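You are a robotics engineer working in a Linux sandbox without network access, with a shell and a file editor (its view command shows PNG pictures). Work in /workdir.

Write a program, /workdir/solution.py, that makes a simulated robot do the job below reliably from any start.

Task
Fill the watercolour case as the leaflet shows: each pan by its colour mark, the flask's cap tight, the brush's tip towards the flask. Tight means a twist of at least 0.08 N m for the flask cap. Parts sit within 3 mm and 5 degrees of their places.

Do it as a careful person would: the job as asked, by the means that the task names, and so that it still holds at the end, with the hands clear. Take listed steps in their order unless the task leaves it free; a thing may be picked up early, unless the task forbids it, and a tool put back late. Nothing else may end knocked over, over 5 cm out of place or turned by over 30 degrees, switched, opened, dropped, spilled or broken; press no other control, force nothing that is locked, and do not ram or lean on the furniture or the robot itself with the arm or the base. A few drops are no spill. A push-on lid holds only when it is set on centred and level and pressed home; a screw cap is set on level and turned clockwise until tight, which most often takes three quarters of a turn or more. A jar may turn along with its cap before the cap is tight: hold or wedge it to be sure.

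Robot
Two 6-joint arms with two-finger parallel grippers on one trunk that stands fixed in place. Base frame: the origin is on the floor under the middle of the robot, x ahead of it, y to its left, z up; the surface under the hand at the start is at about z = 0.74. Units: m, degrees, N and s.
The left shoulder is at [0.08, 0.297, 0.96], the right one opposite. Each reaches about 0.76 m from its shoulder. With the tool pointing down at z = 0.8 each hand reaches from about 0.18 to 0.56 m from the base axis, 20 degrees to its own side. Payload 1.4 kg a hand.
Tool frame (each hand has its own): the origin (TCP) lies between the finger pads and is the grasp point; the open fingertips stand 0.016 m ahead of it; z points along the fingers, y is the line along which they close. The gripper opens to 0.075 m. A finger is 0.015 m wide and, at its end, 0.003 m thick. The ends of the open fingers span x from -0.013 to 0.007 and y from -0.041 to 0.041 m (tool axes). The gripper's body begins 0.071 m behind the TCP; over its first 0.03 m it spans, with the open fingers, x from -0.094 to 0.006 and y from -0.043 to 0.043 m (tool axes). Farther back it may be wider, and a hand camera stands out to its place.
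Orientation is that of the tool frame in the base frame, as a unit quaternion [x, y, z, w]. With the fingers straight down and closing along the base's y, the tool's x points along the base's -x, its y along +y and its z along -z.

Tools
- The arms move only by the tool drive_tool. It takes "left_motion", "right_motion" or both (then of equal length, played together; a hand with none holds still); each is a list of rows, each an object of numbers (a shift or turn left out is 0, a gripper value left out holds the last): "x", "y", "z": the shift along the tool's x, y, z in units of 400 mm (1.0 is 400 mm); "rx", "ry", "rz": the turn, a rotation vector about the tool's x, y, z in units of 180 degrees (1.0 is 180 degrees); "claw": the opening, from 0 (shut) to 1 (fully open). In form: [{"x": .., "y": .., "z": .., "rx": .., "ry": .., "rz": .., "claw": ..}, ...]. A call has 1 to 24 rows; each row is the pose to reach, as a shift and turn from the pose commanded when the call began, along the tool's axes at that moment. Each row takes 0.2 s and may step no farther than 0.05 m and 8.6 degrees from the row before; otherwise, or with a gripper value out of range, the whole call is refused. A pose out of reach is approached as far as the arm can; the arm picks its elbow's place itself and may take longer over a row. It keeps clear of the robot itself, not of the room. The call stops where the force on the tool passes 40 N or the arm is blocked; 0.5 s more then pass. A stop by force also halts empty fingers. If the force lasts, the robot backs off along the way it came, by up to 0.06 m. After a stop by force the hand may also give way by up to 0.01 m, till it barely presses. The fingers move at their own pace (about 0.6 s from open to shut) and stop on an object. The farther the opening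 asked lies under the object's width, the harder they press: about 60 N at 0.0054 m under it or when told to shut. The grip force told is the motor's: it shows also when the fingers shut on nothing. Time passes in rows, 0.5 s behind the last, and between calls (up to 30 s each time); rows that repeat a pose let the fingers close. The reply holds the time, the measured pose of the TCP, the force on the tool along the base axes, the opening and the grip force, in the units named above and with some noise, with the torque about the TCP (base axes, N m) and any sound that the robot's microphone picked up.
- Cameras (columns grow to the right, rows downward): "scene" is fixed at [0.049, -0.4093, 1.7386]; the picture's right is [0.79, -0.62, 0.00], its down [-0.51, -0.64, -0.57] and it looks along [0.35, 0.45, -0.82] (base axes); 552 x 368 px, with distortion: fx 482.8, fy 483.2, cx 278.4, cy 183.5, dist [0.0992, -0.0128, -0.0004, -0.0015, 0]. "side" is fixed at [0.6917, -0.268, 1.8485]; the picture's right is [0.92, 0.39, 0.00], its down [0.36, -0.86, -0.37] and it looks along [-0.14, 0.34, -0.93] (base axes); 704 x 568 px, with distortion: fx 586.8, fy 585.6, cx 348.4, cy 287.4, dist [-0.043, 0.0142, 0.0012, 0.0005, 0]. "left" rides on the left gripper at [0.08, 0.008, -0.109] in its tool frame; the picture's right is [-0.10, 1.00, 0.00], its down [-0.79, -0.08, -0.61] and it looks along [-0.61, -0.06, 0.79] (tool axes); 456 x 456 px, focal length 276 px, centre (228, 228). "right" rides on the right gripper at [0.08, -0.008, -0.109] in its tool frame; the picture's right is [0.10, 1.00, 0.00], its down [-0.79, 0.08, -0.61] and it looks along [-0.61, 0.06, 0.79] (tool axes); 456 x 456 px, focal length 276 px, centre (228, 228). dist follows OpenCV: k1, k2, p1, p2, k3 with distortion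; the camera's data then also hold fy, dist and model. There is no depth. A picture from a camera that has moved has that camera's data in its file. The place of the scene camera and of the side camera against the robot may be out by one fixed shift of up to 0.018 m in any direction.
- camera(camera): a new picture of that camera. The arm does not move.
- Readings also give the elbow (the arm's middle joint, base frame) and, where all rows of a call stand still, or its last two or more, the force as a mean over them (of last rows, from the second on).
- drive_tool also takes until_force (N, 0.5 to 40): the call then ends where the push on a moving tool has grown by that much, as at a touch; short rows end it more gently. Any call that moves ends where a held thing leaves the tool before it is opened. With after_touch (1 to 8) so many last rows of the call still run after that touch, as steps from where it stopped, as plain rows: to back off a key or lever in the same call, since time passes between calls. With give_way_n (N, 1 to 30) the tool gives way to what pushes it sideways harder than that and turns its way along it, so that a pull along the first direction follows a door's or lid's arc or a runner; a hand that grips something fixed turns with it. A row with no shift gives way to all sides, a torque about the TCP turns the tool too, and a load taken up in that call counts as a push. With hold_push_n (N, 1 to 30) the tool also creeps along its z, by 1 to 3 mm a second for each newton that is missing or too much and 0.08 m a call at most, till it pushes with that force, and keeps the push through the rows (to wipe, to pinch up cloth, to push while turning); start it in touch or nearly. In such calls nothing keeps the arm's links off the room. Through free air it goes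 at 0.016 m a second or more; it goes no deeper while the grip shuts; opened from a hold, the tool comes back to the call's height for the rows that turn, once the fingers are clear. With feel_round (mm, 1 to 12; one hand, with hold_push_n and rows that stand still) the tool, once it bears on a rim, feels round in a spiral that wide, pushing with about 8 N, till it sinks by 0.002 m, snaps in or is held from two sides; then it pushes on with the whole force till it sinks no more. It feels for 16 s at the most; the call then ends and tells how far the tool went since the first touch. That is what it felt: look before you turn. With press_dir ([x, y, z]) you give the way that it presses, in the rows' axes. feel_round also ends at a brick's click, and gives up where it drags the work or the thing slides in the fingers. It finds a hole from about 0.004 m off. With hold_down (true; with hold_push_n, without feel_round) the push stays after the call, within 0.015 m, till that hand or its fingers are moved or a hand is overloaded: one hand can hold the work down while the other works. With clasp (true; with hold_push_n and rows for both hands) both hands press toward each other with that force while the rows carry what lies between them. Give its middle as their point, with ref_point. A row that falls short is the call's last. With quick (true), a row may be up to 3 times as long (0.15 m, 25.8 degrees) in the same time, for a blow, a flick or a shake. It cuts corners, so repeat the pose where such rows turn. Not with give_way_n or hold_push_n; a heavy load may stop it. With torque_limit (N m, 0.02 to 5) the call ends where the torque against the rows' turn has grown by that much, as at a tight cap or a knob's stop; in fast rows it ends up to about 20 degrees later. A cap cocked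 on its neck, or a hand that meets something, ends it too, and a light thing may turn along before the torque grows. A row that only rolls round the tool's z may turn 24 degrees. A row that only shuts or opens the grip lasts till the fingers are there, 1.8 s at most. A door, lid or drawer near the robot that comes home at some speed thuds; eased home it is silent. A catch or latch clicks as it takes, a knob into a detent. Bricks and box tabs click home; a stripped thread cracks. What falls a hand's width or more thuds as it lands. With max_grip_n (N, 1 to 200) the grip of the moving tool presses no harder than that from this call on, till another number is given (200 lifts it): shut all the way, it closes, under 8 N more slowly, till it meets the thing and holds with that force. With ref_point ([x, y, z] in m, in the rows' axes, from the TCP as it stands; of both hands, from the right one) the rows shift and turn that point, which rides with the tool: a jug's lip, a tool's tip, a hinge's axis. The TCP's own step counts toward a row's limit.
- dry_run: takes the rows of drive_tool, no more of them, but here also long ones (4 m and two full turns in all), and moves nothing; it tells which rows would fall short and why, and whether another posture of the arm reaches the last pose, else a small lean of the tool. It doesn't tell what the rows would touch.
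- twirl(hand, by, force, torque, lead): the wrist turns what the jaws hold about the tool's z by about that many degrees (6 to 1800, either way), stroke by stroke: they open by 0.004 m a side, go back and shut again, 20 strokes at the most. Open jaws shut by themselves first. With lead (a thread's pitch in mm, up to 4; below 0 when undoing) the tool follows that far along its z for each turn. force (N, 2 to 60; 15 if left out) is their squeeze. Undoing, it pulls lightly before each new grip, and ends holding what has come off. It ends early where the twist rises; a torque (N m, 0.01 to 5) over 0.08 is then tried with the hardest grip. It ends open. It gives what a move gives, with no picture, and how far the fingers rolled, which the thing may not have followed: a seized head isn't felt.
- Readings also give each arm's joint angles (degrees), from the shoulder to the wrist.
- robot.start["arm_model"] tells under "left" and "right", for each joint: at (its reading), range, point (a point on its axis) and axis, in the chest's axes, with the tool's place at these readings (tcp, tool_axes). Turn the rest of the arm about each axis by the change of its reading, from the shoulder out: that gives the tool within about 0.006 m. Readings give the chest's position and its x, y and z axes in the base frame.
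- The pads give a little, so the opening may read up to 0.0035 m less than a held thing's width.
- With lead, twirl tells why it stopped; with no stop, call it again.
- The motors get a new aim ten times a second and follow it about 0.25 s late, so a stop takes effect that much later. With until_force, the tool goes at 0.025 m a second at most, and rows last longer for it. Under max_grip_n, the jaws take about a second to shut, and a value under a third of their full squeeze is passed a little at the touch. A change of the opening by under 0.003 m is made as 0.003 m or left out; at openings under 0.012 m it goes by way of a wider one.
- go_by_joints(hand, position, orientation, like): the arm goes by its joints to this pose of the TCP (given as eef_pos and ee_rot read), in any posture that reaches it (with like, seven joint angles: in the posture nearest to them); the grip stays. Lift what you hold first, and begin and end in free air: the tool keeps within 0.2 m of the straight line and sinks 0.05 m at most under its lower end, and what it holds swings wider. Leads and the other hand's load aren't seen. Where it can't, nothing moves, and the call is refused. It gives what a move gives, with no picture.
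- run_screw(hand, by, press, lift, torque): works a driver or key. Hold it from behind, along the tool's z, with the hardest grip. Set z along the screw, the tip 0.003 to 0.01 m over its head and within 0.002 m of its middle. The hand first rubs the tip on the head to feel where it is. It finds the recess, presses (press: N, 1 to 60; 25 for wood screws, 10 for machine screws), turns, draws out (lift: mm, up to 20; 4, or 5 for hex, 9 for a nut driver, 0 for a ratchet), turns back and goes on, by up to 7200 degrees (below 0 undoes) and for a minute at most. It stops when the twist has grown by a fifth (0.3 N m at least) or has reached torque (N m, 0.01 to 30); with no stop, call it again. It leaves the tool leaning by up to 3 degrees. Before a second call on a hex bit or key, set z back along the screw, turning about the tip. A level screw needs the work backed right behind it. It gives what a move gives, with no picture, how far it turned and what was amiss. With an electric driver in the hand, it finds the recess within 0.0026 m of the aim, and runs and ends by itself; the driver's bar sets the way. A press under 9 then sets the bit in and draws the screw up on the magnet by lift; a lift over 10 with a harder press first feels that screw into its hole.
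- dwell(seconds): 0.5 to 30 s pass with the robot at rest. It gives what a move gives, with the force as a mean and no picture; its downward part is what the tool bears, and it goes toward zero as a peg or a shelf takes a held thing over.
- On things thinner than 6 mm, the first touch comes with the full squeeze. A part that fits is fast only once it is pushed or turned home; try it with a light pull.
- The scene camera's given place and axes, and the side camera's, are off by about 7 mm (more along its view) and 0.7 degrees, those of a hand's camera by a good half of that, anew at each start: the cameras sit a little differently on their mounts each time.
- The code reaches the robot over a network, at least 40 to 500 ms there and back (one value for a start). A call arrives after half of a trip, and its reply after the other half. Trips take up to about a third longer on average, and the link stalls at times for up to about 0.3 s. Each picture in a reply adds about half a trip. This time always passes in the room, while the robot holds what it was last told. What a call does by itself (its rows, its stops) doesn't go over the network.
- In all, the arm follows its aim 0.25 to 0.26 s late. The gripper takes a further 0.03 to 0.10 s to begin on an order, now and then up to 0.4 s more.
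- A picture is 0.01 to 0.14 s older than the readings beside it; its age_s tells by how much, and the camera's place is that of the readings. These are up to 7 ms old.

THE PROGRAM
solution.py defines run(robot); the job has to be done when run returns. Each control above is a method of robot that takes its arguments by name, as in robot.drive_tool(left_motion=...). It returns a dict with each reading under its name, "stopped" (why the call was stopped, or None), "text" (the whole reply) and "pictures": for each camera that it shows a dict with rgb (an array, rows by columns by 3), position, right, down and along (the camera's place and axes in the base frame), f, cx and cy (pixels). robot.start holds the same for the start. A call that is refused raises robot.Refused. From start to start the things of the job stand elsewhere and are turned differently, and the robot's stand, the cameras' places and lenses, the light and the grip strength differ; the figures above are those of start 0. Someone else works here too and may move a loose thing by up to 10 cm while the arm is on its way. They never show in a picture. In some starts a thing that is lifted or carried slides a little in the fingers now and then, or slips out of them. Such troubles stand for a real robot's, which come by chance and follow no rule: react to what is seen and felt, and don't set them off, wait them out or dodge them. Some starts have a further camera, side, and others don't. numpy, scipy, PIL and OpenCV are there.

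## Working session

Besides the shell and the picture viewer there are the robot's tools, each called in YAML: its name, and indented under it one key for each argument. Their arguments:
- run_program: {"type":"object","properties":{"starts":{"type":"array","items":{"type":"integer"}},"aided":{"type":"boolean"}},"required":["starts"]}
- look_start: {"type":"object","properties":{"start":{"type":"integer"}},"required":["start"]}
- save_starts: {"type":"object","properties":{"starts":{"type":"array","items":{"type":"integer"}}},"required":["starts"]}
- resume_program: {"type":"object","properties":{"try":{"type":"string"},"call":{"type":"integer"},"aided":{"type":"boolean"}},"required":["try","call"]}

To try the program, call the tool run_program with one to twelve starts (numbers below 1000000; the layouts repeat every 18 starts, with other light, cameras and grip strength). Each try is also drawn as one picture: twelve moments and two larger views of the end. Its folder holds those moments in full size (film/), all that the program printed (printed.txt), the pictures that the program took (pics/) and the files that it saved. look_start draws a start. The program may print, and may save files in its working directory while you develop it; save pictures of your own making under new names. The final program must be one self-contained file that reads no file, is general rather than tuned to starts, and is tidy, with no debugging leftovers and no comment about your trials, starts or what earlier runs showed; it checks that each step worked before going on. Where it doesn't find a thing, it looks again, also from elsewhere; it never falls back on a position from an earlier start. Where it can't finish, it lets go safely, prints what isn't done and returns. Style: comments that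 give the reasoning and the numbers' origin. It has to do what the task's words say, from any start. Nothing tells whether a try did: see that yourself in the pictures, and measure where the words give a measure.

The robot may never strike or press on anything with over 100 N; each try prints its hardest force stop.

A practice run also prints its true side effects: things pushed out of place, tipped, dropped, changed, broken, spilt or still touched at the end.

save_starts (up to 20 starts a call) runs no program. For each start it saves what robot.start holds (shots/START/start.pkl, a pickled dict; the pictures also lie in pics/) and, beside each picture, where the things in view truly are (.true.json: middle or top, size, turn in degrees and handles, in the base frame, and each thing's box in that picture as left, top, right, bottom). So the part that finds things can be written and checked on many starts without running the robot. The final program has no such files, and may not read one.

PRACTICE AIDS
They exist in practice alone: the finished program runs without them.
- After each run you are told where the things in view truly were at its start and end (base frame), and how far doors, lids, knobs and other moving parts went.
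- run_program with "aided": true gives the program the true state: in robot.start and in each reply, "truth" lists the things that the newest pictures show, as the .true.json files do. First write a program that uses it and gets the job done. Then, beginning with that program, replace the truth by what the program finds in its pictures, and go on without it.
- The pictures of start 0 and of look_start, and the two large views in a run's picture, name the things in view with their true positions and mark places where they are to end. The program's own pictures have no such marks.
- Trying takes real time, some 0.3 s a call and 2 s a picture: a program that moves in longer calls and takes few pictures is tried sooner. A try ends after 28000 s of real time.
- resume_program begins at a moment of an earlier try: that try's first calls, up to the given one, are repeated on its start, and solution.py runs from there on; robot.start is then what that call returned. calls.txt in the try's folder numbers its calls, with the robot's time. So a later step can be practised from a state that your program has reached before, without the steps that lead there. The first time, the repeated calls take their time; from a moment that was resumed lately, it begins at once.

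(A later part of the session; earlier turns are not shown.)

```bash
cd /workdir; wc -l parts/*.py; cat parts/p1_geom.py parts/p2_vision.py
```

```text
   147 parts/p1_geom.py
   290 parts/p2_vision.py
   186 parts/p3_models.py
   222 parts/p4_hand.py
   424 parts/p5_find.py
   246 parts/p6_plan.py
   270 parts/p7_job.py
   323 parts/p8_steps.py
  2108 total
import copy
import functools
import itertools

import cv2
import numpy as np
from scipy.optimize import least_squares, linear_sum_assignment
from scipy.spatial.transform import Rotation

MM = 1e-3
DEG = np.pi / 180
UP = np.array([0.0, 0.0, 1.0])


# ---------------------------------------------------------------- poses (4 x 4 matrices)

def pose(R=None, p=(0, 0, 0)):
    T = np.eye(4)
    if R is not None:
        T[:3, :3] = R
    T[:3, 3] = p
    return T


def shift(x=0.0, y=0.0, z=0.0):
    return pose(None, (x, y, z))


def turn(axis, angle):
    """Turn about the x, y or z axis."""
    i, j = {'x': (1, 2), 'y': (2, 0), 'z': (0, 1)}[axis]
    T = np.eye(4)
    T[i, i] = T[j, j] = np.cos(angle)
    T[j, i] = np.sin(angle)
    T[i, j] = -T[j, i]
    return T


def flat(x, y, z, yaw):
    """Pose of a thing that stands level."""
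    return shift(x, y, z) @ turn('z', yaw)


def inv(T):
    return pose(T[:3, :3].T, -T[:3, :3].T @ T[:3, 3])


def apply(T, points):
    return np.asarray(points) @ T[:3, :3].T + T[:3, 3]


def from_vec(v):
    """Pose from a shift and a rotation vector."""
    return pose(cv2.Rodrigues(np.array(v[3:6], float))[0], v[:3])


def to_vec(T):
    return np.r_[T[:3, 3], Rotation.from_matrix(T[:3, :3]).as_rotvec()]


def adjoint(T):
    """Turns a small shift and turn in the axes of the frame T into one in the outer axes."""
    R = T[:3, :3]
    return np.block([[R, np.cross(T[:3, 3], R.T).T], [np.zeros((3, 3)), R]])


def yaw_of(T):
    return np.arctan2(T[1, 0] - T[0, 1], T[0, 0] + T[1, 1])


def tilt_of(T):
    return np.arccos(np.clip(T[2, 2], -1, 1))


def level(T):
    return flat(*T[:3, 3], yaw_of(T))


def wrap(angle, period=2 * np.pi):
    return (angle + period / 2) % period - period / 2


def norm(v):
    return np.linalg.norm(v, axis=-1)


def unit(v):
    v = np.asarray(v, float)
    return v / np.maximum(norm(v), 1e-12)[..., None]


def between(A, B, share):
    """The pose a share of the way from A to B."""
    return A @ from_vec(share * to_vec(inv(A) @ B))


# ---------------------------------------------------------------- the arms' geometry
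# Link sizes and joint ranges are those of robot.start["arm_model"]. The six angles are: azimuth,
# shoulder, elbow, wrist pitch, wrist yaw and roll, with the same sense for both arms.

ARM_BASE = {'left': np.array([0.06, 0.3, 0.96]), 'right': np.array([0.06, -0.3, 0.96])}
SHOULDER_OUT, UPPER_ARM, FOREARM, WRIST_LINK = 0.02, 0.264, (0.245, 0.06), 0.074
TCP_OUT, TCP_AHEAD = 0.044, 0.1663       # the TCP from where the last two axes cross
FINGERS_DOWN = pose(np.diag([-1.0, 1.0, -1.0]))
JOINT_LOW = np.array([-140, -88, 14, -88, -88, -118]) * DEG    # the elbow is straight at 14 degrees
JOINT_HIGH = np.array([140, 118, 175, 88, 88, 118]) * DEG


def joint_frames(side, q):
    """Frames at the six joints and of the tool."""
    links = [pose(None, ARM_BASE[side]) @ turn('z', q[0]),
             shift(SHOULDER_OUT) @ turn('y', q[1]),
             shift(z=UPPER_ARM) @ turn('y', q[2] - np.pi / 2),
             shift(FOREARM[0], 0, FOREARM[1]) @ turn('y', q[3] - np.pi / 2),
             shift(z=-WRIST_LINK) @ turn('x', q[4]),
             turn('z', q[5]),
             shift(-TCP_OUT, 0, -TCP_AHEAD) @ FINGERS_DOWN]
    return list(itertools.accumulate(links, np.matmul))


def forward(side, q):
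    return joint_frames(side, q)[-1]


def joints_for(side, T):
    """Joint angles for one tool pose or a stack of them; beyond the arm's length the elbow comes out straight."""
    x, z = T[..., :3, 0], T[..., :3, 2]
    wrist = T[..., :3, 3] - TCP_OUT * x - TCP_AHEAD * z - ARM_BASE[side]
    azimuth = np.arctan2(wrist[..., 1], wrist[..., 0])
    c, s = np.cos(azimuth), np.sin(azimuth)
    wrist_yaw = np.arcsin(np.clip(c * z[..., 1] - s * z[..., 0], -1, 1))
    pitch = np.arctan2(-(c * z[..., 0] + s * z[..., 1]), -z[..., 2])
    out = np.hypot(wrist[..., 0], wrist[..., 1]) - SHOULDER_OUT + WRIST_LINK * np.sin(pitch)
    up = wrist[..., 2] + WRIST_LINK * np.cos(pitch)
    forearm = np.hypot(*FOREARM)
    bend = np.arccos(np.clip((out ** 2 + up ** 2 - UPPER_ARM ** 2 - forearm ** 2) / (2 * UPPER_ARM * forearm), -1, 1))
    shoulder = np.arctan2(out, up) - np.arctan2(forearm * np.sin(bend), UPPER_ARM + forearm * np.cos(bend))
    elbow = bend + np.arctan2(FOREARM[1], FOREARM[0])
    ahead = np.stack([c * np.cos(pitch), s * np.cos(pitch), -np.sin(pitch)], -1)
    roll = np.arctan2(-(ahead * T[..., :3, 1]).sum(-1), -(ahead * x).sum(-1))
    return np.stack([azimuth, shoulder, elbow, pitch - shoulder - elbow + np.pi, wrist_yaw, roll], -1)


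def tool_pose(p, heading, lean=0.0, side_lean=0.0):
    """Fingers down with the camera behind them as seen along heading; lean swings the tips ahead."""
    return flat(*p, heading) @ turn('y', -lean) @ turn('x', side_lean) @ FINGERS_DOWN


# ---------------------------------------------------------------- pictures and edge fitting

# Mixes of red, green and blue in which a thing stands out from what is round it.
CHANNELS = {'red': (1.0, 0.0, 0.0), 'blue': (0.0, 0.25, 0.75),
            'cold': (-1.0, 0.0, 1.0), 'crimson': (1.0, -1.3, 0.0)}


class Picture:
    """One camera picture with its lens; points are given in the camera's own frame."""

    def __init__(self, data, calibration=None):
        self.raw = np.asarray(data['rgb'])
        axes = np.array([data['right'], data['down'], data['along']], float).T
        self.given = pose(Rotation.from_matrix(axes).as_matrix(), data['position'])
        self.focal = np.array([data['f'], data.get('fy', data['f'])], float)
        self.centre = np.array([data['cx'], data['cy']], float) - 0.5     # pixel middles are whole numbers here
        self.dist = np.array(data.get('dist', np.zeros(5)), float)
        self.clear = np.ones(self.raw.shape[:2], np.uint8)               # 0 where the robot hides the view
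        self._channels, self.calibration = {}, calibration
        if calibration:
            self.q = joints_for(calibration.side, self.given @ inv(calibration.given_mount))

    @property
    def T(self):
        """The camera's true pose, as well as it is known by now."""
        return self.calibration.tool(self.q) @ self.calibration.mount

    def rgb(self):
        """Freed of the camera's own brightness and colour cast."""
        return (self.raw * self.calibration.gain).astype(np.float32)

    def channel(self, name):
        if name not in self._channels:
            self._channels[name] = (self.rgb.min(2) if name == 'white'
                                    else self.rgb @ np.array(CHANNELS[name], np.float32))
        return self._channels[name]

    def project(self, points):
        xy = points[..., :2] / np.maximum(points[..., 2:], 1e-3)
        if self.dist.any():
            k1, k2, p1, p2, k3 = self.dist
            x, y = xy[..., 0], xy[..., 1]
            r2 = np.minimum(x * x + y * y, 1.5)      # the polynomial folds back far outside the picture
            grow = 1 + r2 * (k1 + r2 * (k2 + r2 * k3))
            xy = np.stack([x * grow + 2 * p1 * x * y + p2 * (r2 + 2 * x * x),
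                           y * grow + 2 * p2 * x * y + p1 * (r2 + 2 * y * y)], -1)
        return xy * self.focal + self.centre

    def rays(self, pixels):
        pixels = np.asarray(pixels, float)
        xy = (pixels - self.centre) / self.focal
        for _ in range(6 if self.dist.any() else 0):
            xy = xy + (pixels - self.project(np.insert(xy, 2, 1.0, -1))) / self.focal
        return np.insert(xy, 2, 1.0, -1)

    def sees(self, points, border=3):
        pixels = self.project(points)
        size = np.array(self.clear.shape[::-1])
        inside = (points[..., 2] > 0.02) & (pixels >= border).all(-1) & (pixels <= size - 1 - border).all(-1)
        at = np.clip(np.rint(pixels), 0, size - 1).astype(int)
        return inside & (self.clear[at[..., 1], at[..., 0]] > 0)

    def cover(self, points, margin=2):
        """Mark the outline of a convex body as hidden."""
        hull = cv2.convexHull(np.rint(np.clip(self.project(points), -3000, 3000)).astype(np.int32))
        cv2.fillConvexPoly(self.clear, hull, 0)
        cv2.polylines(self.clear, [hull], True, 0, 2 * margin + 1)

    def without(self, bodies):
        """The same picture with these convex bodies (corners in the base frame) marked as hidden."""
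        other, back = copy.copy(self), inv(self.T)
        other.clear = self.clear.copy()
        for corners in bodies:
            if apply(back, corners)[:, 2].min() > 0.02:
                other.cover(apply(back, corners))
        return other

    def colour(self, points):
        """Median colour at those of the points that are in view, or None."""
        points = points[self.sees(points, 1)]
        return np.median(sample(self.rgb, self.project(points)[None])[0], 0) if len(points) else None


def sample(image, pixels, how=cv2.INTER_LINEAR):
    return cv2.remap(image, np.asarray(pixels, np.float32), None, how, borderMode=cv2.BORDER_REPLICATE)


SIDES = np.array([(1.0, 0, 0), (0, 1.0, 0), (-1.0, 0, 0), (0, -1.0, 0)])


def faces(out, least=0.15):
    """An upright face with this normal shows if the eye is that far in front of it for its height."""
    return out - least * UP


class Edges:
    """Points on a thing's edges, each with the edge's direction, the way to its brighter side, the
    channel in which that holds, the part it belongs to and the sides from which it can be seen."""

    def __init__(self):
        self.rows, self.boxes = [], []

    def point(self, at, along, bright, channel, part, when=()):
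        self.rows.append((at, along, np.array(bright, float), channel, part, (*when, UP, UP)[:2]))

    def line(self, a, b, bright, channel, part, when=(), step=3 * MM, trim=1.5 * MM):
        a, b = np.array(a, float), np.array(b, float)
        along, length = unit(b - a), norm(b - a) - 2 * trim
        count = max(2, int(round(length / step)))
        for s in (np.arange(count) + 0.5) / count:
            self.point(a + along * (trim + s * length), along, bright, channel, part, when)
        return self

    def side(self, centre, half, out, *look, **spacing):
        """That side of a level rectangle which lies towards out."""
        middle, reach = centre + out * (*half, 0), np.cross(UP, out) * (*half, 0)
        return self.line(middle - reach, middle + reach, *look, **spacing)

    def rectangle(self, centre, half, inside_bright, channel, part, **spacing):
        for out in SIDES:
            self.side(centre, half, out, -out if inside_bright else out, channel, part, **spacing)
        return self

    def circle(self, centre, radius, inside_bright, channel, part, count=32, when=lambda out: ()):
        for angle in np.arange(count) * 2 * np.pi / count:
            out = np.array([np.cos(angle), np.sin(angle), 0.0])
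            self.point(centre + radius * out, np.cross(UP, out), -out if inside_bright else out, channel, part,
                       when(out))
        return self

    def block(self, middle, half, low, high, channel, part, sides=SIDES):
        """The outline of a bright upright block: its top's far edges, its foot's near ones and the corners between."""
        for out in sides:
            self.side((*middle, high), half, out, -out, channel, part, [-out], trim=2.5 * MM)
            self.side((*middle, low), half, out, UP, channel, part, [faces(out)], trim=2.5 * MM)
            for aside in (np.cross(UP, out), np.cross(out, UP)):
                corner = (*middle, 0) + (out + aside) * (*half, 0)
                self.line(corner + low * UP, corner + high * UP, -aside - out, channel, part, [faces(out), -aside])
        return self

    def box(self, centre, half):
        """A solid part that can hide edges."""
        self.boxes.append((np.array(centre, float), np.array(half, float)))
        return self

    def done(self):
        self.points, self.along, self.bright, self.channels, self.parts, self.when = map(np.array, zip(*self.rows))
        return self

    def above(self, height):
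        """Only the edges that still show when the thing is sunk this deep into something."""
        other = Edges()
        other.rows, other.boxes = [row for row in self.rows if row[0][2] > height], self.boxes
        return other.done()

    def unhidden(self, eye):
        """Which points can be seen from eye (in the thing's frame) past the thing's own solid parts."""
        ray = unit(eye - self.points) + 1e-9
        seen = ((self.when * ray[:, None]).sum(-1) > 0).all(1)
        for centre, half in self.boxes:
            a, b = (centre - half - self.points) / ray, (centre + half - self.points) / ray
            enter, leave = np.minimum(a, b).max(1), np.maximum(a, b).min(1)
            seen &= ~((leave > enter) & (leave > 2 * MM))
        return seen


def box_corners(centre, half):
    return np.array(centre) + np.array(list(itertools.product((-1, 1), repeat=3))) * half


def edge_pixels(picture, T, edges):
    """For a thing at T in the camera's frame: the edge points in view, their pixels and their normals."""
    points = apply(T, edges.points)
    index = np.flatnonzero(picture.sees(points) & edges.unhidden(inv(T)[:3, 3]))
    points = points[index]
    pixels = picture.project(points)
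    along = unit(picture.project(points + 0.1 * MM * edges.along[index] @ T[:3, :3].T) - pixels)
    normal = along[:, ::-1] * (1, -1)
    bright = picture.project(points + 0.1 * MM * edges.bright[index] @ T[:3, :3].T) - pixels
    return index, pixels, normal * np.where((bright * normal).sum(1) < 0, -1, 1)[:, None]


def find_steps(picture, channels, pixels, normal, reach):
    """Offset along each normal of the clearest dark-to-bright step within reach pixels, and its slope in grey
    levels a pixel. In the channel 'any', every change of colour counts."""
    offsets = np.arange(-reach - 1.0, reach + 1.01, 0.25)
    line = pixels[:, None] + offsets[:, None] * normal[:, None]
    along = (normal[:, ::-1] * (1, -1))[:, None]
    slope = np.zeros((len(line), len(offsets) - 4), np.float32)
    for name in set(channels):
        rows, image = channels == name, picture.rgb if name == 'any' else picture.channel(name)
        profile = np.mean([sample(image, line[rows] + aside * along[rows], cv2.INTER_CUBIC) for aside in (-1, 0, 1)], 0)
        change = profile[:, 4:] - profile[:, :-4]
        slope[rows] = 0.5 * norm(change) if name == 'any' else change
    offsets, middle = offsets[3:-3], slope[:, 1:-1]
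    peak = (middle >= slope[:, :-2]) & (middle > slope[:, 2:])
    best = np.argmax(np.where(peak, middle, 0) * np.exp(-0.5 * (offsets / reach) ** 2), 1)
    rows = np.arange(len(best))
    low, top, high = slope[rows, best], slope[rows, best + 1], slope[rows, best + 2]
    fine = np.clip(0.5 * (high - low) / np.maximum(2 * top - low - high, 1e-6), -1, 1)
    return offsets[best] + 0.25 * fine, np.where(peak[rows, best], top, 0)


class Fit:
    """A thing's pose T in a camera's frame. count edge points agree with it: that is share of those in
    view, and whole of those that face the camera."""

    def __init__(self, T, information=np.zeros((6, 6)), good=(), parts=(), possible=1):
        self.T, self.information = T, information
        self.count = int(np.sum(good))
        self.share, self.whole = self.count / max(len(good), 1), self.count / possible
        self.parts = {part: (good[parts == part].sum(), (parts == part).sum()) for part in set(parts)}

    def covariance(self, beforehand=(2.0,) * 6):
        """Errors of neighbouring edge points go together, so the formal scatter is doubled and has a floor."""
        return (np.linalg.inv(self.information / 4 + np.diag(np.power(beforehand, -2)))
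                + np.diag(np.repeat((0.3 * MM, 0.05 * DEG), 3) ** 2))


def fit_edges(picture, edges, T, sigma, reaches=(6, 4, 2.5, 1.5, 1.5), prior=None, least_slope=4.0):
    """Move the pose T till the model's edges lie on the picture's. sigma tells how far (shift and turn, in
    the thing's axes) the pose may plausibly lie from the prior. Blur and shade make bright things look a
    fraction of a pixel larger or smaller, which must not pass for nearness: that is a seventh unknown."""
    prior, bloom = T if prior is None else prior, 0.0
    stiffness = np.diag(1 / np.square(np.r_[sigma, 0.15]))
    for reach in reaches:
        index, pixels, normal = edge_pixels(picture, T, edges)
        if len(index) < 8:
            return Fit(T)
        offset, slope = find_steps(picture, edges.channels[index], pixels, normal, reach)
        goal, points = pixels + offset[:, None] * normal, edges.points[index]
        trust = np.clip(slope / (4 * least_slope), 0, 1) * (slope > least_slope)
        noise = max(0.25, reach / 4 - 0.15)        # pixels; a quarter pixel is the scatter on a clean edge
        for _ in range(4):
            pixels = picture.project(apply(T, points))
            miss = ((goal - pixels) * normal).sum(1) - bloom
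            moves = [np.broadcast_to(e, points.shape) for e in np.eye(3)] + [np.cross(e, points) for e in np.eye(3)]
            J = np.stack([((picture.project(apply(T, points + 1e-6 * move)) - pixels) * normal).sum(1) / 1e-6
                          for move in moves] + [np.ones(len(points))], 1)
            weight = trust / (1 + (miss / (1.5 * noise)) ** 2) ** 2 / noise ** 2
            information = J.T @ (J * weight[:, None])
            step = np.linalg.solve(information + stiffness,
                                   J.T @ (weight * miss) + stiffness @ np.r_[to_vec(inv(T) @ prior), -bloom])
            T, bloom = T @ from_vec(step[:6]), bloom + step[6]
    good = (slope > least_slope) & (abs(miss) < 0.8)
    information = information[:6, :6] - np.outer(information[6, :6], information[6, :6]) / (information + stiffness)[6, 6]
    return Fit(T, information, good, edges.parts[index], max(edges.unhidden(inv(T)[:3, 3]).sum(), len(index)))


def slope_spectra(picture, channel, grid, size):
    """The picture laid out flat on this grid of points, as the spectra of its slopes and of where it is seen."""
    seen = cv2.erode(picture.sees(grid).astype(np.float32), np.ones((3, 3)))
    pixels_per_cell = norm(grid[0, 1] - grid[0, 0]) * picture.focal[0] / np.median(grid[seen > 0, 2] if seen.any() else 1)
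    view = sample(cv2.GaussianBlur(picture.channel(channel), (0, 0), max(0.3, 0.4 * pixels_per_cell)), picture.project(grid))
    view = cv2.GaussianBlur(view, (0, 0), 0.7)
    slope = np.dstack([cv2.Sobel(view, cv2.CV_32F, 1, 0), cv2.Sobel(view, cv2.CV_32F, 0, 1)]) / 8
    # Slopes saturate at a few times the pictures' grain, so that the light hardly matters; a point that
    # is in view and finds no slope counts against the pose.
    field = np.dstack([slope / (norm(slope)[..., None] + 4.0), np.full_like(seen, -0.2)]) * seen[..., None]
    return [cv2.dft(np.pad(layer, (0, size - len(grid)))) for layer in cv2.split(field)]


def search_edges(picture, kind, T, span, yaws, keep):
    """The best few poses within span of T in its own plane. The picture is laid out flat at the height of
    each of the thing's top faces, and the slopes in it are matched with that face's edges for each yaw."""
    edges, cell = kind.edges, kind.cell
    arm, half = int(norm(edges.points[:, :2]).max() / cell) + 2, int(span / cell) + 1
    ticks = np.arange(-arm - half, arm + half + 1) * cell
    size, scores = cv2.getOptimalDFTSize(len(ticks)), np.zeros((len(yaws), 2 * half + 1, 2 * half + 1), np.float32)
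    for top, channel in kind.tops.items():
        use = (abs(edges.points[:, 2] - top) < 0.4 * MM) & (edges.bright[:, 2] == 0)
        points, bright = edges.points[use] / cell, unit(edges.bright[use])
        spectra = slope_spectra(picture, channel, apply(T, np.stack(np.broadcast_arrays(ticks, ticks[:, None], top), -1)), size)
        for yaw, score in zip(yaws, scores):
            R = turn('z', yaw)[:2, :2]
            at, weight = points[:, :2] @ R.T + arm, np.insert(bright[:, :2] @ R.T, 2, 1.0, 1) / len(points)
            stencil = np.zeros((3, size, size), np.float32)
            for corner in itertools.product((0, 1), repeat=2):
                cells = np.floor(at).astype(int) + corner
                np.add.at(stencil, (slice(None), cells[:, 1], cells[:, 0]), weight.T * np.prod(1 - abs(at - cells), 1))
            product = sum(cv2.mulSpectrums(a, cv2.dft(b), 0, conjB=True) for a, b in zip(spectra, stencil))
            score += cv2.idft(product, flags=cv2.DFT_SCALE | cv2.DFT_REAL_OUTPUT)[:len(score), :len(score)]
    score, best_yaw, found = scores.max(0), scores.argmax(0), []
    while len(found) < keep and score.max() > 0.08:
        row, column = np.unravel_index(score.argmax(), score.shape)
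        found.append(T @ flat((column - half) * cell, (row - half) * cell, 0, yaws[best_yaw[row, column]]))
        cv2.circle(score, (int(column), int(row)), int(10 * MM / cell), 0, -1)
    return found
```

```bash
cd /workdir; cat parts/p3_models.py parts/p4_hand.py
```

```text
# ---------------------------------------------------------------- the kit, measured in close pictures
# Each thing's frame has its origin under its middle, on the surface that it stands on.

TABLE = 0.74

CASE_HALF, CASE_INNER, FLOOR, RIM = (125 * MM, 85 * MM), (117.9 * MM, 77.9 * MM), 12.4 * MM, 20 * MM
SOCKET, SOCKET_HALF, SOCKET_INNER, SOCKET_TOP = (88 * MM, 30 * MM), (21.5 * MM,) * 2, (16.5 * MM,) * 2, 23.9 * MM

INSERT_HALF, PLATE = (80 * MM, 54 * MM), 6 * MM
POCKETS = [(x * MM, y * MM) for y in (25, -25) for x in (-54, -18, 18, 54)]      # in the leaflet's order
POCKET_HALF = (11 * MM, 16.5 * MM)
MARK_Y, MARK_HALF = 48 * MM, (10.5 * MM, 4 * MM)
INSERT_PLACE = shift(-30 * MM, 18 * MM, FLOOR)            # where its holes lie over the pins
HOLES, HOLE_RADIUS = [(-36 * MM, -1 * MM), (70 * MM, 3 * MM)], 3.1 * MM
TAB_HALF, TAB_TOP = (4 * MM, 12 * MM), 22 * MM

PAN_HALF, PAN_RIM, PAN_TOP, PAINT_HALF = (10.5 * MM, 16 * MM), 14 * MM, 15 * MM, (9.1 * MM, 14.5 * MM)
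BAND_HALF, BAND_FOOT, BAND_TOP = (10.6 * MM, 16.1 * MM), 7.2 * MM, 13.2 * MM
FLASK_HALF, SHOULDER, FLASK_TOP, NECK_RADIUS, MOUTH_RADIUS = (16 * MM,) * 2, 38 * MM, 48 * MM, 10.4 * MM, 7.2 * MM
CAP_RADIUS, CAP_TOP, THREAD = 14.5 * MM, 14 * MM, 6 * MM       # set on, the cap is two turns above the shoulder

# The brush's frame lies on its axis, halfway along it, with x towards the tip.
BRUSH_PLACE, CRADLES = shift(-17 * MM, -58 * MM, 24 * MM), (-54.5 * MM, 11.7 * MM)
BRUSH_HALF, HANDLE_END, FERRULE_END, BRUSH_ON_REST = (77.5 * MM, 5 * MM), 27.8 * MM, 52 * MM, 17 * MM


def add_walls(edges, centre, outer, inner, top, part, step):
    """The insides of four walls on the case's floor; upright faces are darker than level ones."""
    for out in SIDES:
        edges.side((*centre, top), inner, out, UP, 'red', part, [faces(-out)], step=step)
        edges.side((*centre, FLOOR), inner, out, -out, 'red', part, [faces(-out)], step=step, trim=3 * MM)
        half = np.where(out[:2], np.subtract(outer, inner) / 2, outer)
        edges.box((*(centre + out[:2] * np.add(outer, inner) / 2), (top + FLOOR) / 2), (*half, (top - FLOOR) / 2))


def case_edges():
    edges = Edges().rectangle((0, 0, RIM), CASE_HALF, True, 'red', 'rim', step=6 * MM, trim=7 * MM)
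    add_walls(edges, (0, 0), CASE_HALF, CASE_INNER, RIM, 'walls', 8 * MM)
    add_walls(edges, SOCKET, SOCKET_HALF, SOCKET_INNER, SOCKET_TOP, 'socket', 3 * MM)
    for out in SIDES:
        edges.side((0, 0, 2.7 * MM), CASE_HALF, out, UP, 'red', 'foot', [faces(out)], step=12 * MM, trim=7 * MM)
        edges.side((*SOCKET, SOCKET_TOP), SOCKET_HALF, out, UP, 'red', 'socket', [faces(out)], trim=3 * MM)
        edges.side((*SOCKET, FLOOR), SOCKET_HALF, out, out, 'red', 'socket', [faces(out)], trim=3 * MM)
    return edges.done()


def insert_edges():
    edges = Edges().rectangle((0, 0, PLATE), INSERT_HALF, True, 'blue', 'outline', trim=6 * MM, step=4 * MM)
    for x, y in POCKETS:
        edges.rectangle((x, y, PLATE), POCKET_HALF, False, 'blue', 'pockets', step=4 * MM)
        edges.rectangle((x, np.sign(y) * MARK_Y, PLATE + 0.3 * MM), MARK_HALF, False, 'white', 'marks', step=4 * MM)
    for x, y in HOLES:
        edges.circle((x, y, PLATE), HOLE_RADIUS, False, 'blue', 'holes', 12)
    return edges.box((0, 0, (TAB_TOP + PLATE) / 2), (TAB_HALF[0] + MM, TAB_HALF[1] + MM, (TAB_TOP - PLATE) / 2 + MM)).done()


def pan_edges():
    """The paint stands 1 mm proud of a white rim; below that a painted band runs round the white body."""
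    edges, spacing = Edges(), dict(trim=2 * MM, step=2.5 * MM)
    for out in SIDES:
        edges.side((0, 0, PAN_RIM), PAINT_HALF, out, out, 'white', 'paint', [out], **spacing)
        edges.side((0, 0, BAND_TOP), BAND_HALF, out, UP - out, 'white', 'rim', [out], **spacing)
        edges.side((0, 0, PAN_TOP), PAINT_HALF, out, out, 'white', 'paint', [-out, out + 0.8 * UP], **spacing)
        edges.side((0, 0, PAN_RIM), PAN_HALF, out, -out, 'white', 'rim', [-out, out + 0.8 * UP], **spacing)
        edges.side((0, 0, PAN_RIM), PAN_HALF, out, -out, 'any', 'rim', [-out - 0.8 * UP], **spacing)
        edges.side((0, 0, BAND_FOOT), BAND_HALF, out, -UP, 'white', 'band', [faces(out, 0.35)], **spacing)
        edges.side((0, 0, 1 * MM), PAN_HALF, out, UP, 'white', 'foot', [faces(out, 0.35)], **spacing)
    return edges.done()


def flask_edges():
    """Mostly the outline: the side towards the camera is darker than the shoulder only in a steep view."""
    edges = Edges().block((0, 0), FLASK_HALF, 1.3 * MM, SHOULDER, 'cold', 'body')
    for out in SIDES:
        edges.side((0, 0, SHOULDER), FLASK_HALF, out, -out, 'blue', 'shoulder', [out, 0.45 * UP - out], trim=3 * MM)
    edges.circle(FLASK_TOP * UP, MOUTH_RADIUS, False, 'blue', 'neck', 24)
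    edges.circle(FLASK_TOP * UP, NECK_RADIUS, True, 'blue', 'neck', 24, lambda out: [faces(out), 0.45 * UP - out])
    return edges.box((0, 0, 43 * MM), (9 * MM, 9 * MM, 4 * MM)).done()


def lying_flask_edges():
    """With the neck along x. From the foot's side the neck's end shows as an outline, from the other the mouth does."""
    radius, end, ahead = FLASK_HALF[0], FLASK_TOP - SHOULDER / 2, SIDES[0]
    edges = Edges().block((0, 0), (SHOULDER / 2, radius), 1 * MM, 2 * radius, 'cold', 'body')
    for angle in np.arange(0, 360, 20) * DEG:
        out, centre = np.array([0, np.cos(angle), np.sin(angle)]), end * ahead + radius * UP
        edges.point(centre + NECK_RADIUS * out, np.cross(ahead, out), -ahead, 'cold', 'neck', [0.3 * UP - ahead, out - 0.3 * UP])
        edges.point(centre + MOUTH_RADIUS * out, np.cross(ahead, out), out, 'blue', 'neck', [faces(ahead, 0.3)])
    return edges.box((end - 6 * MM, 0, radius), (5 * MM, 9 * MM, 9 * MM)).done()


def lying_pan_edges():
    """On a long side, with the paint towards x: the white foot, and the thin white rim beyond the band."""
    top, length, band, rim = 2 * PAN_HALF[0], PAN_HALF[1], BAND_FOOT - PAN_TOP / 2, BAND_TOP - PAN_TOP / 2
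    edges = Edges().block(((band - PAN_TOP / 2) / 2, 0), (BAND_FOOT / 2, length), 0.5 * MM, top, 'white', 'foot', SIDES[1:])
    edges.line((band, -length, top), (band, length, top), (-1, 0, 0), 'white', 'band')
    return edges.line((rim, -length, top), (rim, length, top), (1, 0, 0), 'white', 'rim').done()


def cap_edges():
    """The outline only: on the near side the top's edge and the ribs' upper ends look alike. The smooth
    top is 0.5 mm narrower than the ribs, and dark where the hand shades it."""
    edges = Edges().circle(CAP_TOP * UP, CAP_RADIUS - 0.5 * MM, True, 'any', 'top', 48, lambda out: [0.2 * UP - out])
    return edges.circle(0 * UP, CAP_RADIUS - 0.2 * MM, True, 'white', 'foot', 48, lambda out: [faces(out, 0.3)]).done()


def brush_edges():
    """As seen from along its z; the handle tapers over its last 14 mm to a radius of 2.7 mm. Its flanks
    are shaded, so that it looks 0.3 mm a side thinner than it is."""
    edges, end, radius = Edges(), BRUSH_HALF[0], BRUSH_HALF[1] - 0.3 * MM
    for s in (1, -1):
        edges.line((14 * MM - end, s * radius, 0), (HANDLE_END, s * radius, 0), (0, -s, 0), 'crimson', 'handle', step=4 * MM)
        edges.line((-end, s * 2.7 * MM, 0), (14 * MM - end, s * radius, 0), (0, -s, 0), 'crimson', 'handle')
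    across = dict(step=0.5 * MM, trim=0)
    edges.line((HANDLE_END, -2 * MM, 4.8 * MM), (HANDLE_END, 2 * MM, 4.8 * MM), (-1, 0, 0), 'crimson', 'ferrule', **across)
    edges.line((FERRULE_END, -2 * MM, 4.3 * MM), (FERRULE_END, 2 * MM, 4.3 * MM), (-1, 0, 0), 'white', 'ferrule', **across)
    return edges.line((-end, -MM, 2.5 * MM), (-end, MM, 2.5 * MM), (1, 0, 0), 'crimson', 'end', **across).done()


def finger_edges(gap):
    """The fingers' outlines against a bright ground, in the tool's frame."""
    edges = Edges()
    for s in (1, -1):
        def at(x, out, z):
            return np.array([x * MM, s * (gap / 2 + out * MM), z * MM])
        back = [at(6, 3.4, 12.5), at(6, 5.7, -1), at(6, 7.7, -12), at(6, 10.6, -19), at(6, 16.4, -33)]
        for a, b in zip(back, back[1:]):
            edges.line(a, b, (0, s, 0), 'red', 'back', (), 1.5 * MM, 0)
        edges.line(at(-6, 0.1, 15.8), at(-25.5, 0.55, -4.1), (0, -s, 0), 'red', 'face', (), 1.5 * MM, 0)
        edges.line(at(5.5, 0.6, 16.2), at(5.5, 1.6, 16.2), (1, 0, 1), 'red', 'tip', (), 0.3 * MM, 0)
    edges.done().when[:] = -UP            # the camera is behind the tips
    return edges


def finger_hulls(gap):
    """Each finger as two convex pieces: a triangular plate, straight on the camera's side, that thickens upward."""
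    sections = [(16.5, -6, 3), (-15, -36, 8.5), (-71, -88, 32)]          # z, x of the slanted edge, thickness
    return [np.array([(x * MM, s * (gap / 2 + out * MM), z * MM) for z, far, thick in pair
                      for x, out in ((6.5, 0), (6.5, thick), (far, 0), (far, 3))])
            for s in (1, -1) for pair in zip(sections, sections[1:])]


class Kind:
    """A kind of thing: its edges, its size, the boxes that fingers must keep off, how it is searched for
    (the height and channel of each top face, and the cell size) and after which turn it looks the same. A part named
    as telling shows which end is which."""

    def __init__(self, edges, half, height, solids, tops, cell, period=np.pi, telling=None):
        self.edges, self.half, self.height = edges, np.array(half), height
        self.solids = solids or [((0, 0, height / 2), (*half, height / 2))]
        self.tops, self.cell, self.period, self.telling = tops, cell, period, telling
        ticks = [np.linspace(-h, h, 2 + int(h / (6 * MM))) for h in half]
        self.footprint = np.array(list(itertools.product(*ticks, [0.0])))

    def yaws(self, span):
        """Turns within span either way, so close that no edge is more than a cell off."""
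        step = 1.5 * self.cell / norm(self.half)
        count = int(min(span, self.period / 2) / step + 0.5)
        return np.arange(-count, count + 1) * step


CASE_SOLIDS = (case_edges().boxes + [((x, BRUSH_PLACE[1, 3], 18 * MM), (3 * MM, 8 * MM, 6.3 * MM)) for x in CRADLES]
               + [(apply(INSERT_PLACE, (*hole, 6 * MM)), (2.6 * MM, 2.6 * MM, 6 * MM)) for hole in HOLES])
TAB_SOLID = ((0, 0, (TAB_TOP + PLATE) / 2), (*TAB_HALF, (TAB_TOP - PLATE) / 2))
FLASK_SOLIDS = [((0, 0, SHOULDER / 2), (*FLASK_HALF, SHOULDER / 2)), ((0, 0, FLASK_TOP / 2), (9 * MM, 9 * MM, FLASK_TOP / 2))]
# The brush's rest, in the frame of the brush that lies on it: a plate and two notched blocks.
REST_SOLIDS = [(np.array(centre) * MM, np.array(half) * MM) for centre, half in (
    ((-8, 0, -14.5), (45, 16, 2.5)), ((-41, 0, -7), (3, 9, 6)), ((25, 0, -7), (3, 9, 6)))]

CASE = Kind(case_edges(), CASE_HALF, SOCKET_TOP, CASE_SOLIDS, {RIM: 'red'}, 4 * MM, telling='socket')
INSERT = Kind(insert_edges(), INSERT_HALF, PLATE, [TAB_SOLID], {PLATE: 'white'}, 2.5 * MM, telling='holes')
PAN = Kind(pan_edges(), PAN_HALF, PAN_TOP, None, {PAN_RIM: 'white'}, 1 * MM)
FLASK = Kind(flask_edges(), FLASK_HALF, FLASK_TOP, FLASK_SOLIDS, {SHOULDER: 'cold', FLASK_TOP: 'blue'}, 1.5 * MM, np.pi / 2)
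CAP = Kind(cap_edges(), (CAP_RADIUS,) * 2, CAP_TOP, None, {CAP_TOP: 'white'}, 1.5 * MM, 1e-9)
BRUSH = Kind(brush_edges(), BRUSH_HALF, BRUSH_HALF[1], [((0, 0, 0), (*BRUSH_HALF, BRUSH_HALF[1]))],
             {0.0: 'crimson', 4.8 * MM: 'crimson'}, 2 * MM, 2 * np.pi, 'ferrule')
# What slips from the fingers may tumble. A quarter turn about its y stands it up, or lays the upturned pan on its side.
LYING_FLASK = Kind(lying_flask_edges(), (SHOULDER / 2, FLASK_HALF[0]), 2 * FLASK_HALF[0], None,
                   {2 * FLASK_HALF[0]: 'cold'}, 1.5 * MM, telling='neck')
LYING_PAN = Kind(lying_pan_edges(), (PAN_TOP / 2, PAN_HALF[1]), 2 * PAN_HALF[0], None,
                 {2 * PAN_HALF[0]: 'white'}, 1 * MM, 2 * np.pi, 'rim')
UPTURNED_PAN = Kind(Edges().block((0, 0), PAN_HALF, PAN_TOP - BAND_FOOT, PAN_TOP, 'white', 'foot').done(),
                    PAN_HALF, PAN_TOP, None, {PAN_TOP: 'white'}, 1 * MM)
REST = Kind(None, (53 * MM, 16 * MM), 0.0, REST_SOLIDS, None, None)


# ---------------------------------------------------------------- one arm with its camera

class Calibration:
    """What lies between an arm's readings and the truth: an offset for each joint (6 values), the camera's
    place on its mount (6) and a shift and tilt of the arm's base (5). It is found from views of the case,
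    which is known to stand level on the table, and from the look of the fingers."""

    # The task names errors of 2 to 6 degrees at the tool, and about 4 mm and 0.4 degrees at the mount.
    SPREAD = np.r_[[1 * DEG] * 3, [2.5 * DEG] * 3, [4 * MM] * 3, [0.5 * DEG] * 3, [15 * MM] * 3, [0.6 * DEG] * 2]
    PLAY = 0.12 * DEG            # the joints' backlash, which no offset accounts for

    def __init__(self, side, given_mount):
        self.side, self.given_mount = side, given_mount
        self.values, self.gain = np.zeros(len(self.SPREAD)), np.ones(3)
        self.views, self.fingers, self.anchors = [], None, {}

    @property
    def known(self):
        return len(self.views) > 3

    @property
    def mount(self):
        return from_vec(self.values[6:12]) @ self.given_mount

    @property
    def base(self):
        return shift(*ARM_BASE[self.side]) @ from_vec([*self.values[12:], 0]) @ shift(*-ARM_BASE[self.side])

    def tool(self, q):
        """True pose of the tool at these joint readings."""
        return self.base @ forward(self.side, q + self.values[:6])

    def readings(self, T):
        """Joint readings at which the tool truly is at T."""
        return joints_for(self.side, inv(self.base) @ T) - self.values[:6]

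    def slopes(self, q, T):
        """How each value shifts and turns a frame T that rides on the camera, in that frame's axes."""
        frames = [inv(T) @ self.base @ F for F in joint_frames(self.side, q + self.values[:6])]
        joints = [adjoint(F)[:, axis] for F, axis in zip(frames, (5, 4, 4, 4, 3, 5))]
        return np.column_stack([*joints, adjoint(frames[6]), adjoint(inv(T) @ shift(*ARM_BASE[self.side]))[:, :5]])

    def solve(self):
        """Least squares over the views (joint readings, fit, number of the case's place at the time)."""
        places = {place: self.tool(q) @ self.mount @ fit.T for q, fit, place in self.views}
        places = {place: flat(*T[:2, 3], TABLE, yaw_of(T)) for place, T in places.items()}
        count = len(self.values)
        unknowns = np.eye(count + 3 * len(places))
        own, of_place = unknowns[:count], dict(zip(places, unknowns[count:].reshape(-1, 3, len(unknowns))))
        usual = tool_pose((0.35, ARM_BASE[self.side][1], 0.8), 0.0)
        for iteration in range(8):
            terms = []          # slopes, what is missing, and its covariance
            for q, fit, place in self.views:
                T = self.tool(q) @ self.mount @ fit.T
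                J = self.slopes(q, T)
                terms.append((J @ own - np.eye(6)[:, (0, 1, 5)] @ of_place[place], to_vec(inv(T) @ places[place]),
                              fit.covariance() + self.PLAY ** 2 * J[:, :6] @ J[:, :6].T))
            if self.fingers:
                terms.append((own[6:12], to_vec(inv(self.mount @ self.fingers.T)), self.fingers.covariance()))
            for place in self.anchors.keys() & places.keys():      # where the other arm has seen the case
                terms.append((of_place[place], to_vec(inv(places[place]) @ self.anchors[place])[[0, 1, 5]],
                              np.diag([2 * MM, 2 * MM, 0.5 * DEG]) ** 2))
            # However the tool is turned from its reading, the task puts its place within some millimetres.
            q = joints_for(self.side, usual)
            J = self.slopes(q, self.tool(q))[:3]
            J[:, 6:12] = 0
            terms.append((J @ own, (inv(self.tool(q)) @ usual)[:3, 3], np.eye(3) * (6 * MM) ** 2))
            normal = own.T @ np.diag(self.SPREAD ** -2 - 1) @ own + unknowns
            right = -own.T @ (self.values / self.SPREAD ** 2)
            for J, miss, covariance in terms:
                weight = np.linalg.inv(covariance)
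                if iteration > 2:          # by now a view that still disagrees is a wrong one
                    weight /= 1 + miss @ weight @ miss / 20
                normal += J.T @ weight @ J
                right += J.T @ weight @ miss
            step = np.linalg.solve(normal, right)
            self.values = self.values + own @ step
            for place, rows in of_place.items():
                x, y, yaw = rows @ step
                places[place] = places[place] @ flat(x, y, 0, yaw)


def into_trunk(T):
    """How far the hand's camera is too near the trunk at these poses. The robot keeps it ahead of
    x = 0.186 m below the shoulders; the rest is for the error of the readings."""
    camera = T[..., :3, :3] @ (0.08, 0, -0.109) + T[..., :3, 3]
    return np.maximum(0.2 - camera[..., 0], 0) * (camera[..., 2] < 1.02)


class Hand:
    """Moves one arm in true poses. The rows of a call count from the last command, so that is kept here."""

    # Friction leaves each joint about this far short of its command, so it is led by as much.
    LEAD = np.array([0.2, 0.7, 0.5, 0.35, 0.3, 0.35]) * DEG
    FULL_GAP = 0.075
    BODY_ROW = 312               # the gripper's body fills the hand camera's picture from here down

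    def __init__(self, robot, side):
        self.robot, self.side = robot, side
        self.outward = 1 if side == 'left' else -1
        self.take(robot.dwell(seconds=0.5))
        self.command, self.astray, self.hold = self.read, False, None
        given = Picture(robot.camera(camera=side)['pictures'][side]).given
        self.calibration = Calibration(side, inv(self.read) @ given)

    def take(self, reply):
        self.reply = reply
        self.read = pose(Rotation.from_quat(reply[self.side + '_ee_rot']).as_matrix(), reply[self.side + '_eef_pos'])
        self.q, self.gap = joints_for(self.side, self.read), reply[self.side + '_finger_gap']
        self.twist = reply[self.side + '_moment'][2]

    @property
    def pose(self):
        return self.calibration.tool(self.q)

    def azimuth(self, p):
        return np.arctan2(*(np.asarray(p)[:2] - ARM_BASE[self.side][:2])[::-1])

    def margin(self, T):
        """Angle to the nearest joint limit at one true pose or a stack of them."""
        q = self.calibration.readings(T)
        return np.where(into_trunk(T) > 0, -1.0, np.minimum(q - JOINT_LOW, JOINT_HIGH - q).min(-1))

    def drive(self, commands, gap=None, **options):
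        """Send the commands (poses as read) in as few calls as may be. False if the arm was stopped or
        fell short; the robot then counts on from a pose that it doesn't tell."""
        steps = []
        for T in commands:          # a row may step 0.05 m and 8.6 degrees
            last = steps[-1] if steps else self.command
            change = to_vec(inv(last) @ T)
            count = 1 + int(max(norm(change[:3]) / 0.048, norm(change[3:]) / (8 * DEG)))
            steps += [between(last, T, (k + 1) / count) for k in range(count)]
        while steps:
            batch, steps = steps[:20], steps[20:]          # 20 rows stay under half a turn
            rows = [dict(zip(('x', 'y', 'z', 'rx', 'ry', 'rz'),
                             map(float, to_vec(inv(self.command) @ T).round(7) / np.repeat((0.4, np.pi), 3))))
                    for T in batch]
            if gap is not None:
                rows[0]['claw'] = float(np.clip(gap / self.FULL_GAP, 0, 1))
            self.take(self.robot.drive_tool(**{self.side + '_motion': rows}, **options))
            if self.reply['stopped'] or 'out of reach' in self.reply['text']:
                self.command, self.astray = self.read, True
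                return False
            self.command = batch[-1]
            self.astray |= norm(self.read[:3, 3] - self.command[:3, 3]) > 0.03          # twice the arm's sag
        return True

    def fingers(self, gap):
        self.drive([self.command], gap)

    def follow(self, path, gap=None, rest=1, **options):
        """Go along true poses, each joint led by its friction in the way that it has to move, and rest for some rows."""
        commands, before = [], self.q
        for q in self.calibration.readings(np.array(path)):
            lead = self.LEAD * np.clip((q - before) / (0.15 * DEG), -1, 1)
            commands.append(forward(self.side, np.clip(q + lead, JOINT_LOW, JOINT_HIGH)))
            before = q
        return self.drive(commands + rest * commands[-1:], gap, **options)

    def move(self, *goals, speed=0.1, gap=None, **options):
        """In straight lines through the goals at about that many metres a second; a row takes 0.2 s."""
        path = [self.pose]
        for T in goals:
            start = path[-1]
            change = to_vec(inv(start) @ T)
            count = 1 + int(max(norm(change[:3]), 0.25 * norm(change[3:])) / (0.2 * speed))
            path += [between(start, T, (k + 1) / count) for k in range(count)]
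        return self.follow(path[1:], gap, **options)

    def lifted(self, T, rise):
        """T raised; where that would overstretch the arm it is also drawn towards the shoulder."""
        inward = unit(ARM_BASE[self.side][:2] - T[:2, 3])
        raised = np.array([shift(*inward * back, max(rise, 0.0)) @ T for back in np.arange(0, 0.1, 0.004)])
        return raised[np.argmax(self.margin(raised) >= min(self.margin(T), 10 * DEG) - 1e-6)]

    def rise(self, by, speed=0.1):
        """Straight up into free air, where go_by_joints can make a lost command known again."""
        done = self.move(self.lifted(self.pose, by), speed=speed)
        if self.astray:
            T = self.read
            try:
                self.take(self.robot.go_by_joints(
                    hand=self.side, position=T[:3, 3].tolist(), like=list(self.reply[self.side + '_joint angles']),
                    orientation=Rotation.from_matrix(T[:3, :3]).as_quat().tolist()))
                self.command, self.astray = T, False
            except self.robot.Refused:
                pass
        return done

    def route(self, T, height):
        """A way to T with evenly turning joints and with the TCP at that height or above."""
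        start = self.pose
        ends = [self.lifted(end, height - end[2, 3]) for end in (start, T)]
        q = self.calibration.readings(np.array(ends))
        count = 1 + int(max(abs(q[1] - q[0]).max() / (7 * DEG), norm(ends[1][:3, 3] - ends[0][:3, 3]) / 0.035))
        across = [self.calibration.tool(q[0] + (q[1] - q[0]) * k / count) for k in range(count + 1)]
        across = [self.lifted(step, height - step[2, 3]) for step in across]
        across = [shift(into_trunk(step)) @ step for step in across]
        up, down = ([between(a, b, share) for share in np.linspace(0, 1, 2 + int(norm(a[:3, 3] - b[:3, 3]) / 0.02))[1:-1]]
                    for a, b in ((start, ends[0]), (ends[1], T)))
        path = up + across + down + [T]
        return [b for a, b in zip([start] + path, path) if norm(to_vec(inv(a) @ b)) > 1e-4] or [T]

    def travel(self, T, height=TABLE + 0.1, gap=None):
        """To T and to rest, as a picture is older than its pose. A nearly straight arm needs 2 s for that."""
        rest = 10 if self.calibration.readings(T)[2] < 40 * DEG else 3
        for higher in (0, 0.04):
            if self.astray:
                self.rise(0.03)
            if self.follow(self.route(T, height + higher), gap, rest):
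                return True
        return False

    def look(self):
        """A picture from the hand, with the fingers masked and the camera's true pose in T."""
        picture = Picture(self.robot.camera(camera=self.side)['pictures'][self.side], self.calibration)
        picture.clear[self.BODY_ROW:] = 0
        for hull in finger_hulls(self.gap):       # an unknown mount may be off by 7 mm, or 14 pixels
            picture.cover(apply(inv(self.calibration.mount), hull), 2 if self.calibration.fingers else 14)
        return picture
```

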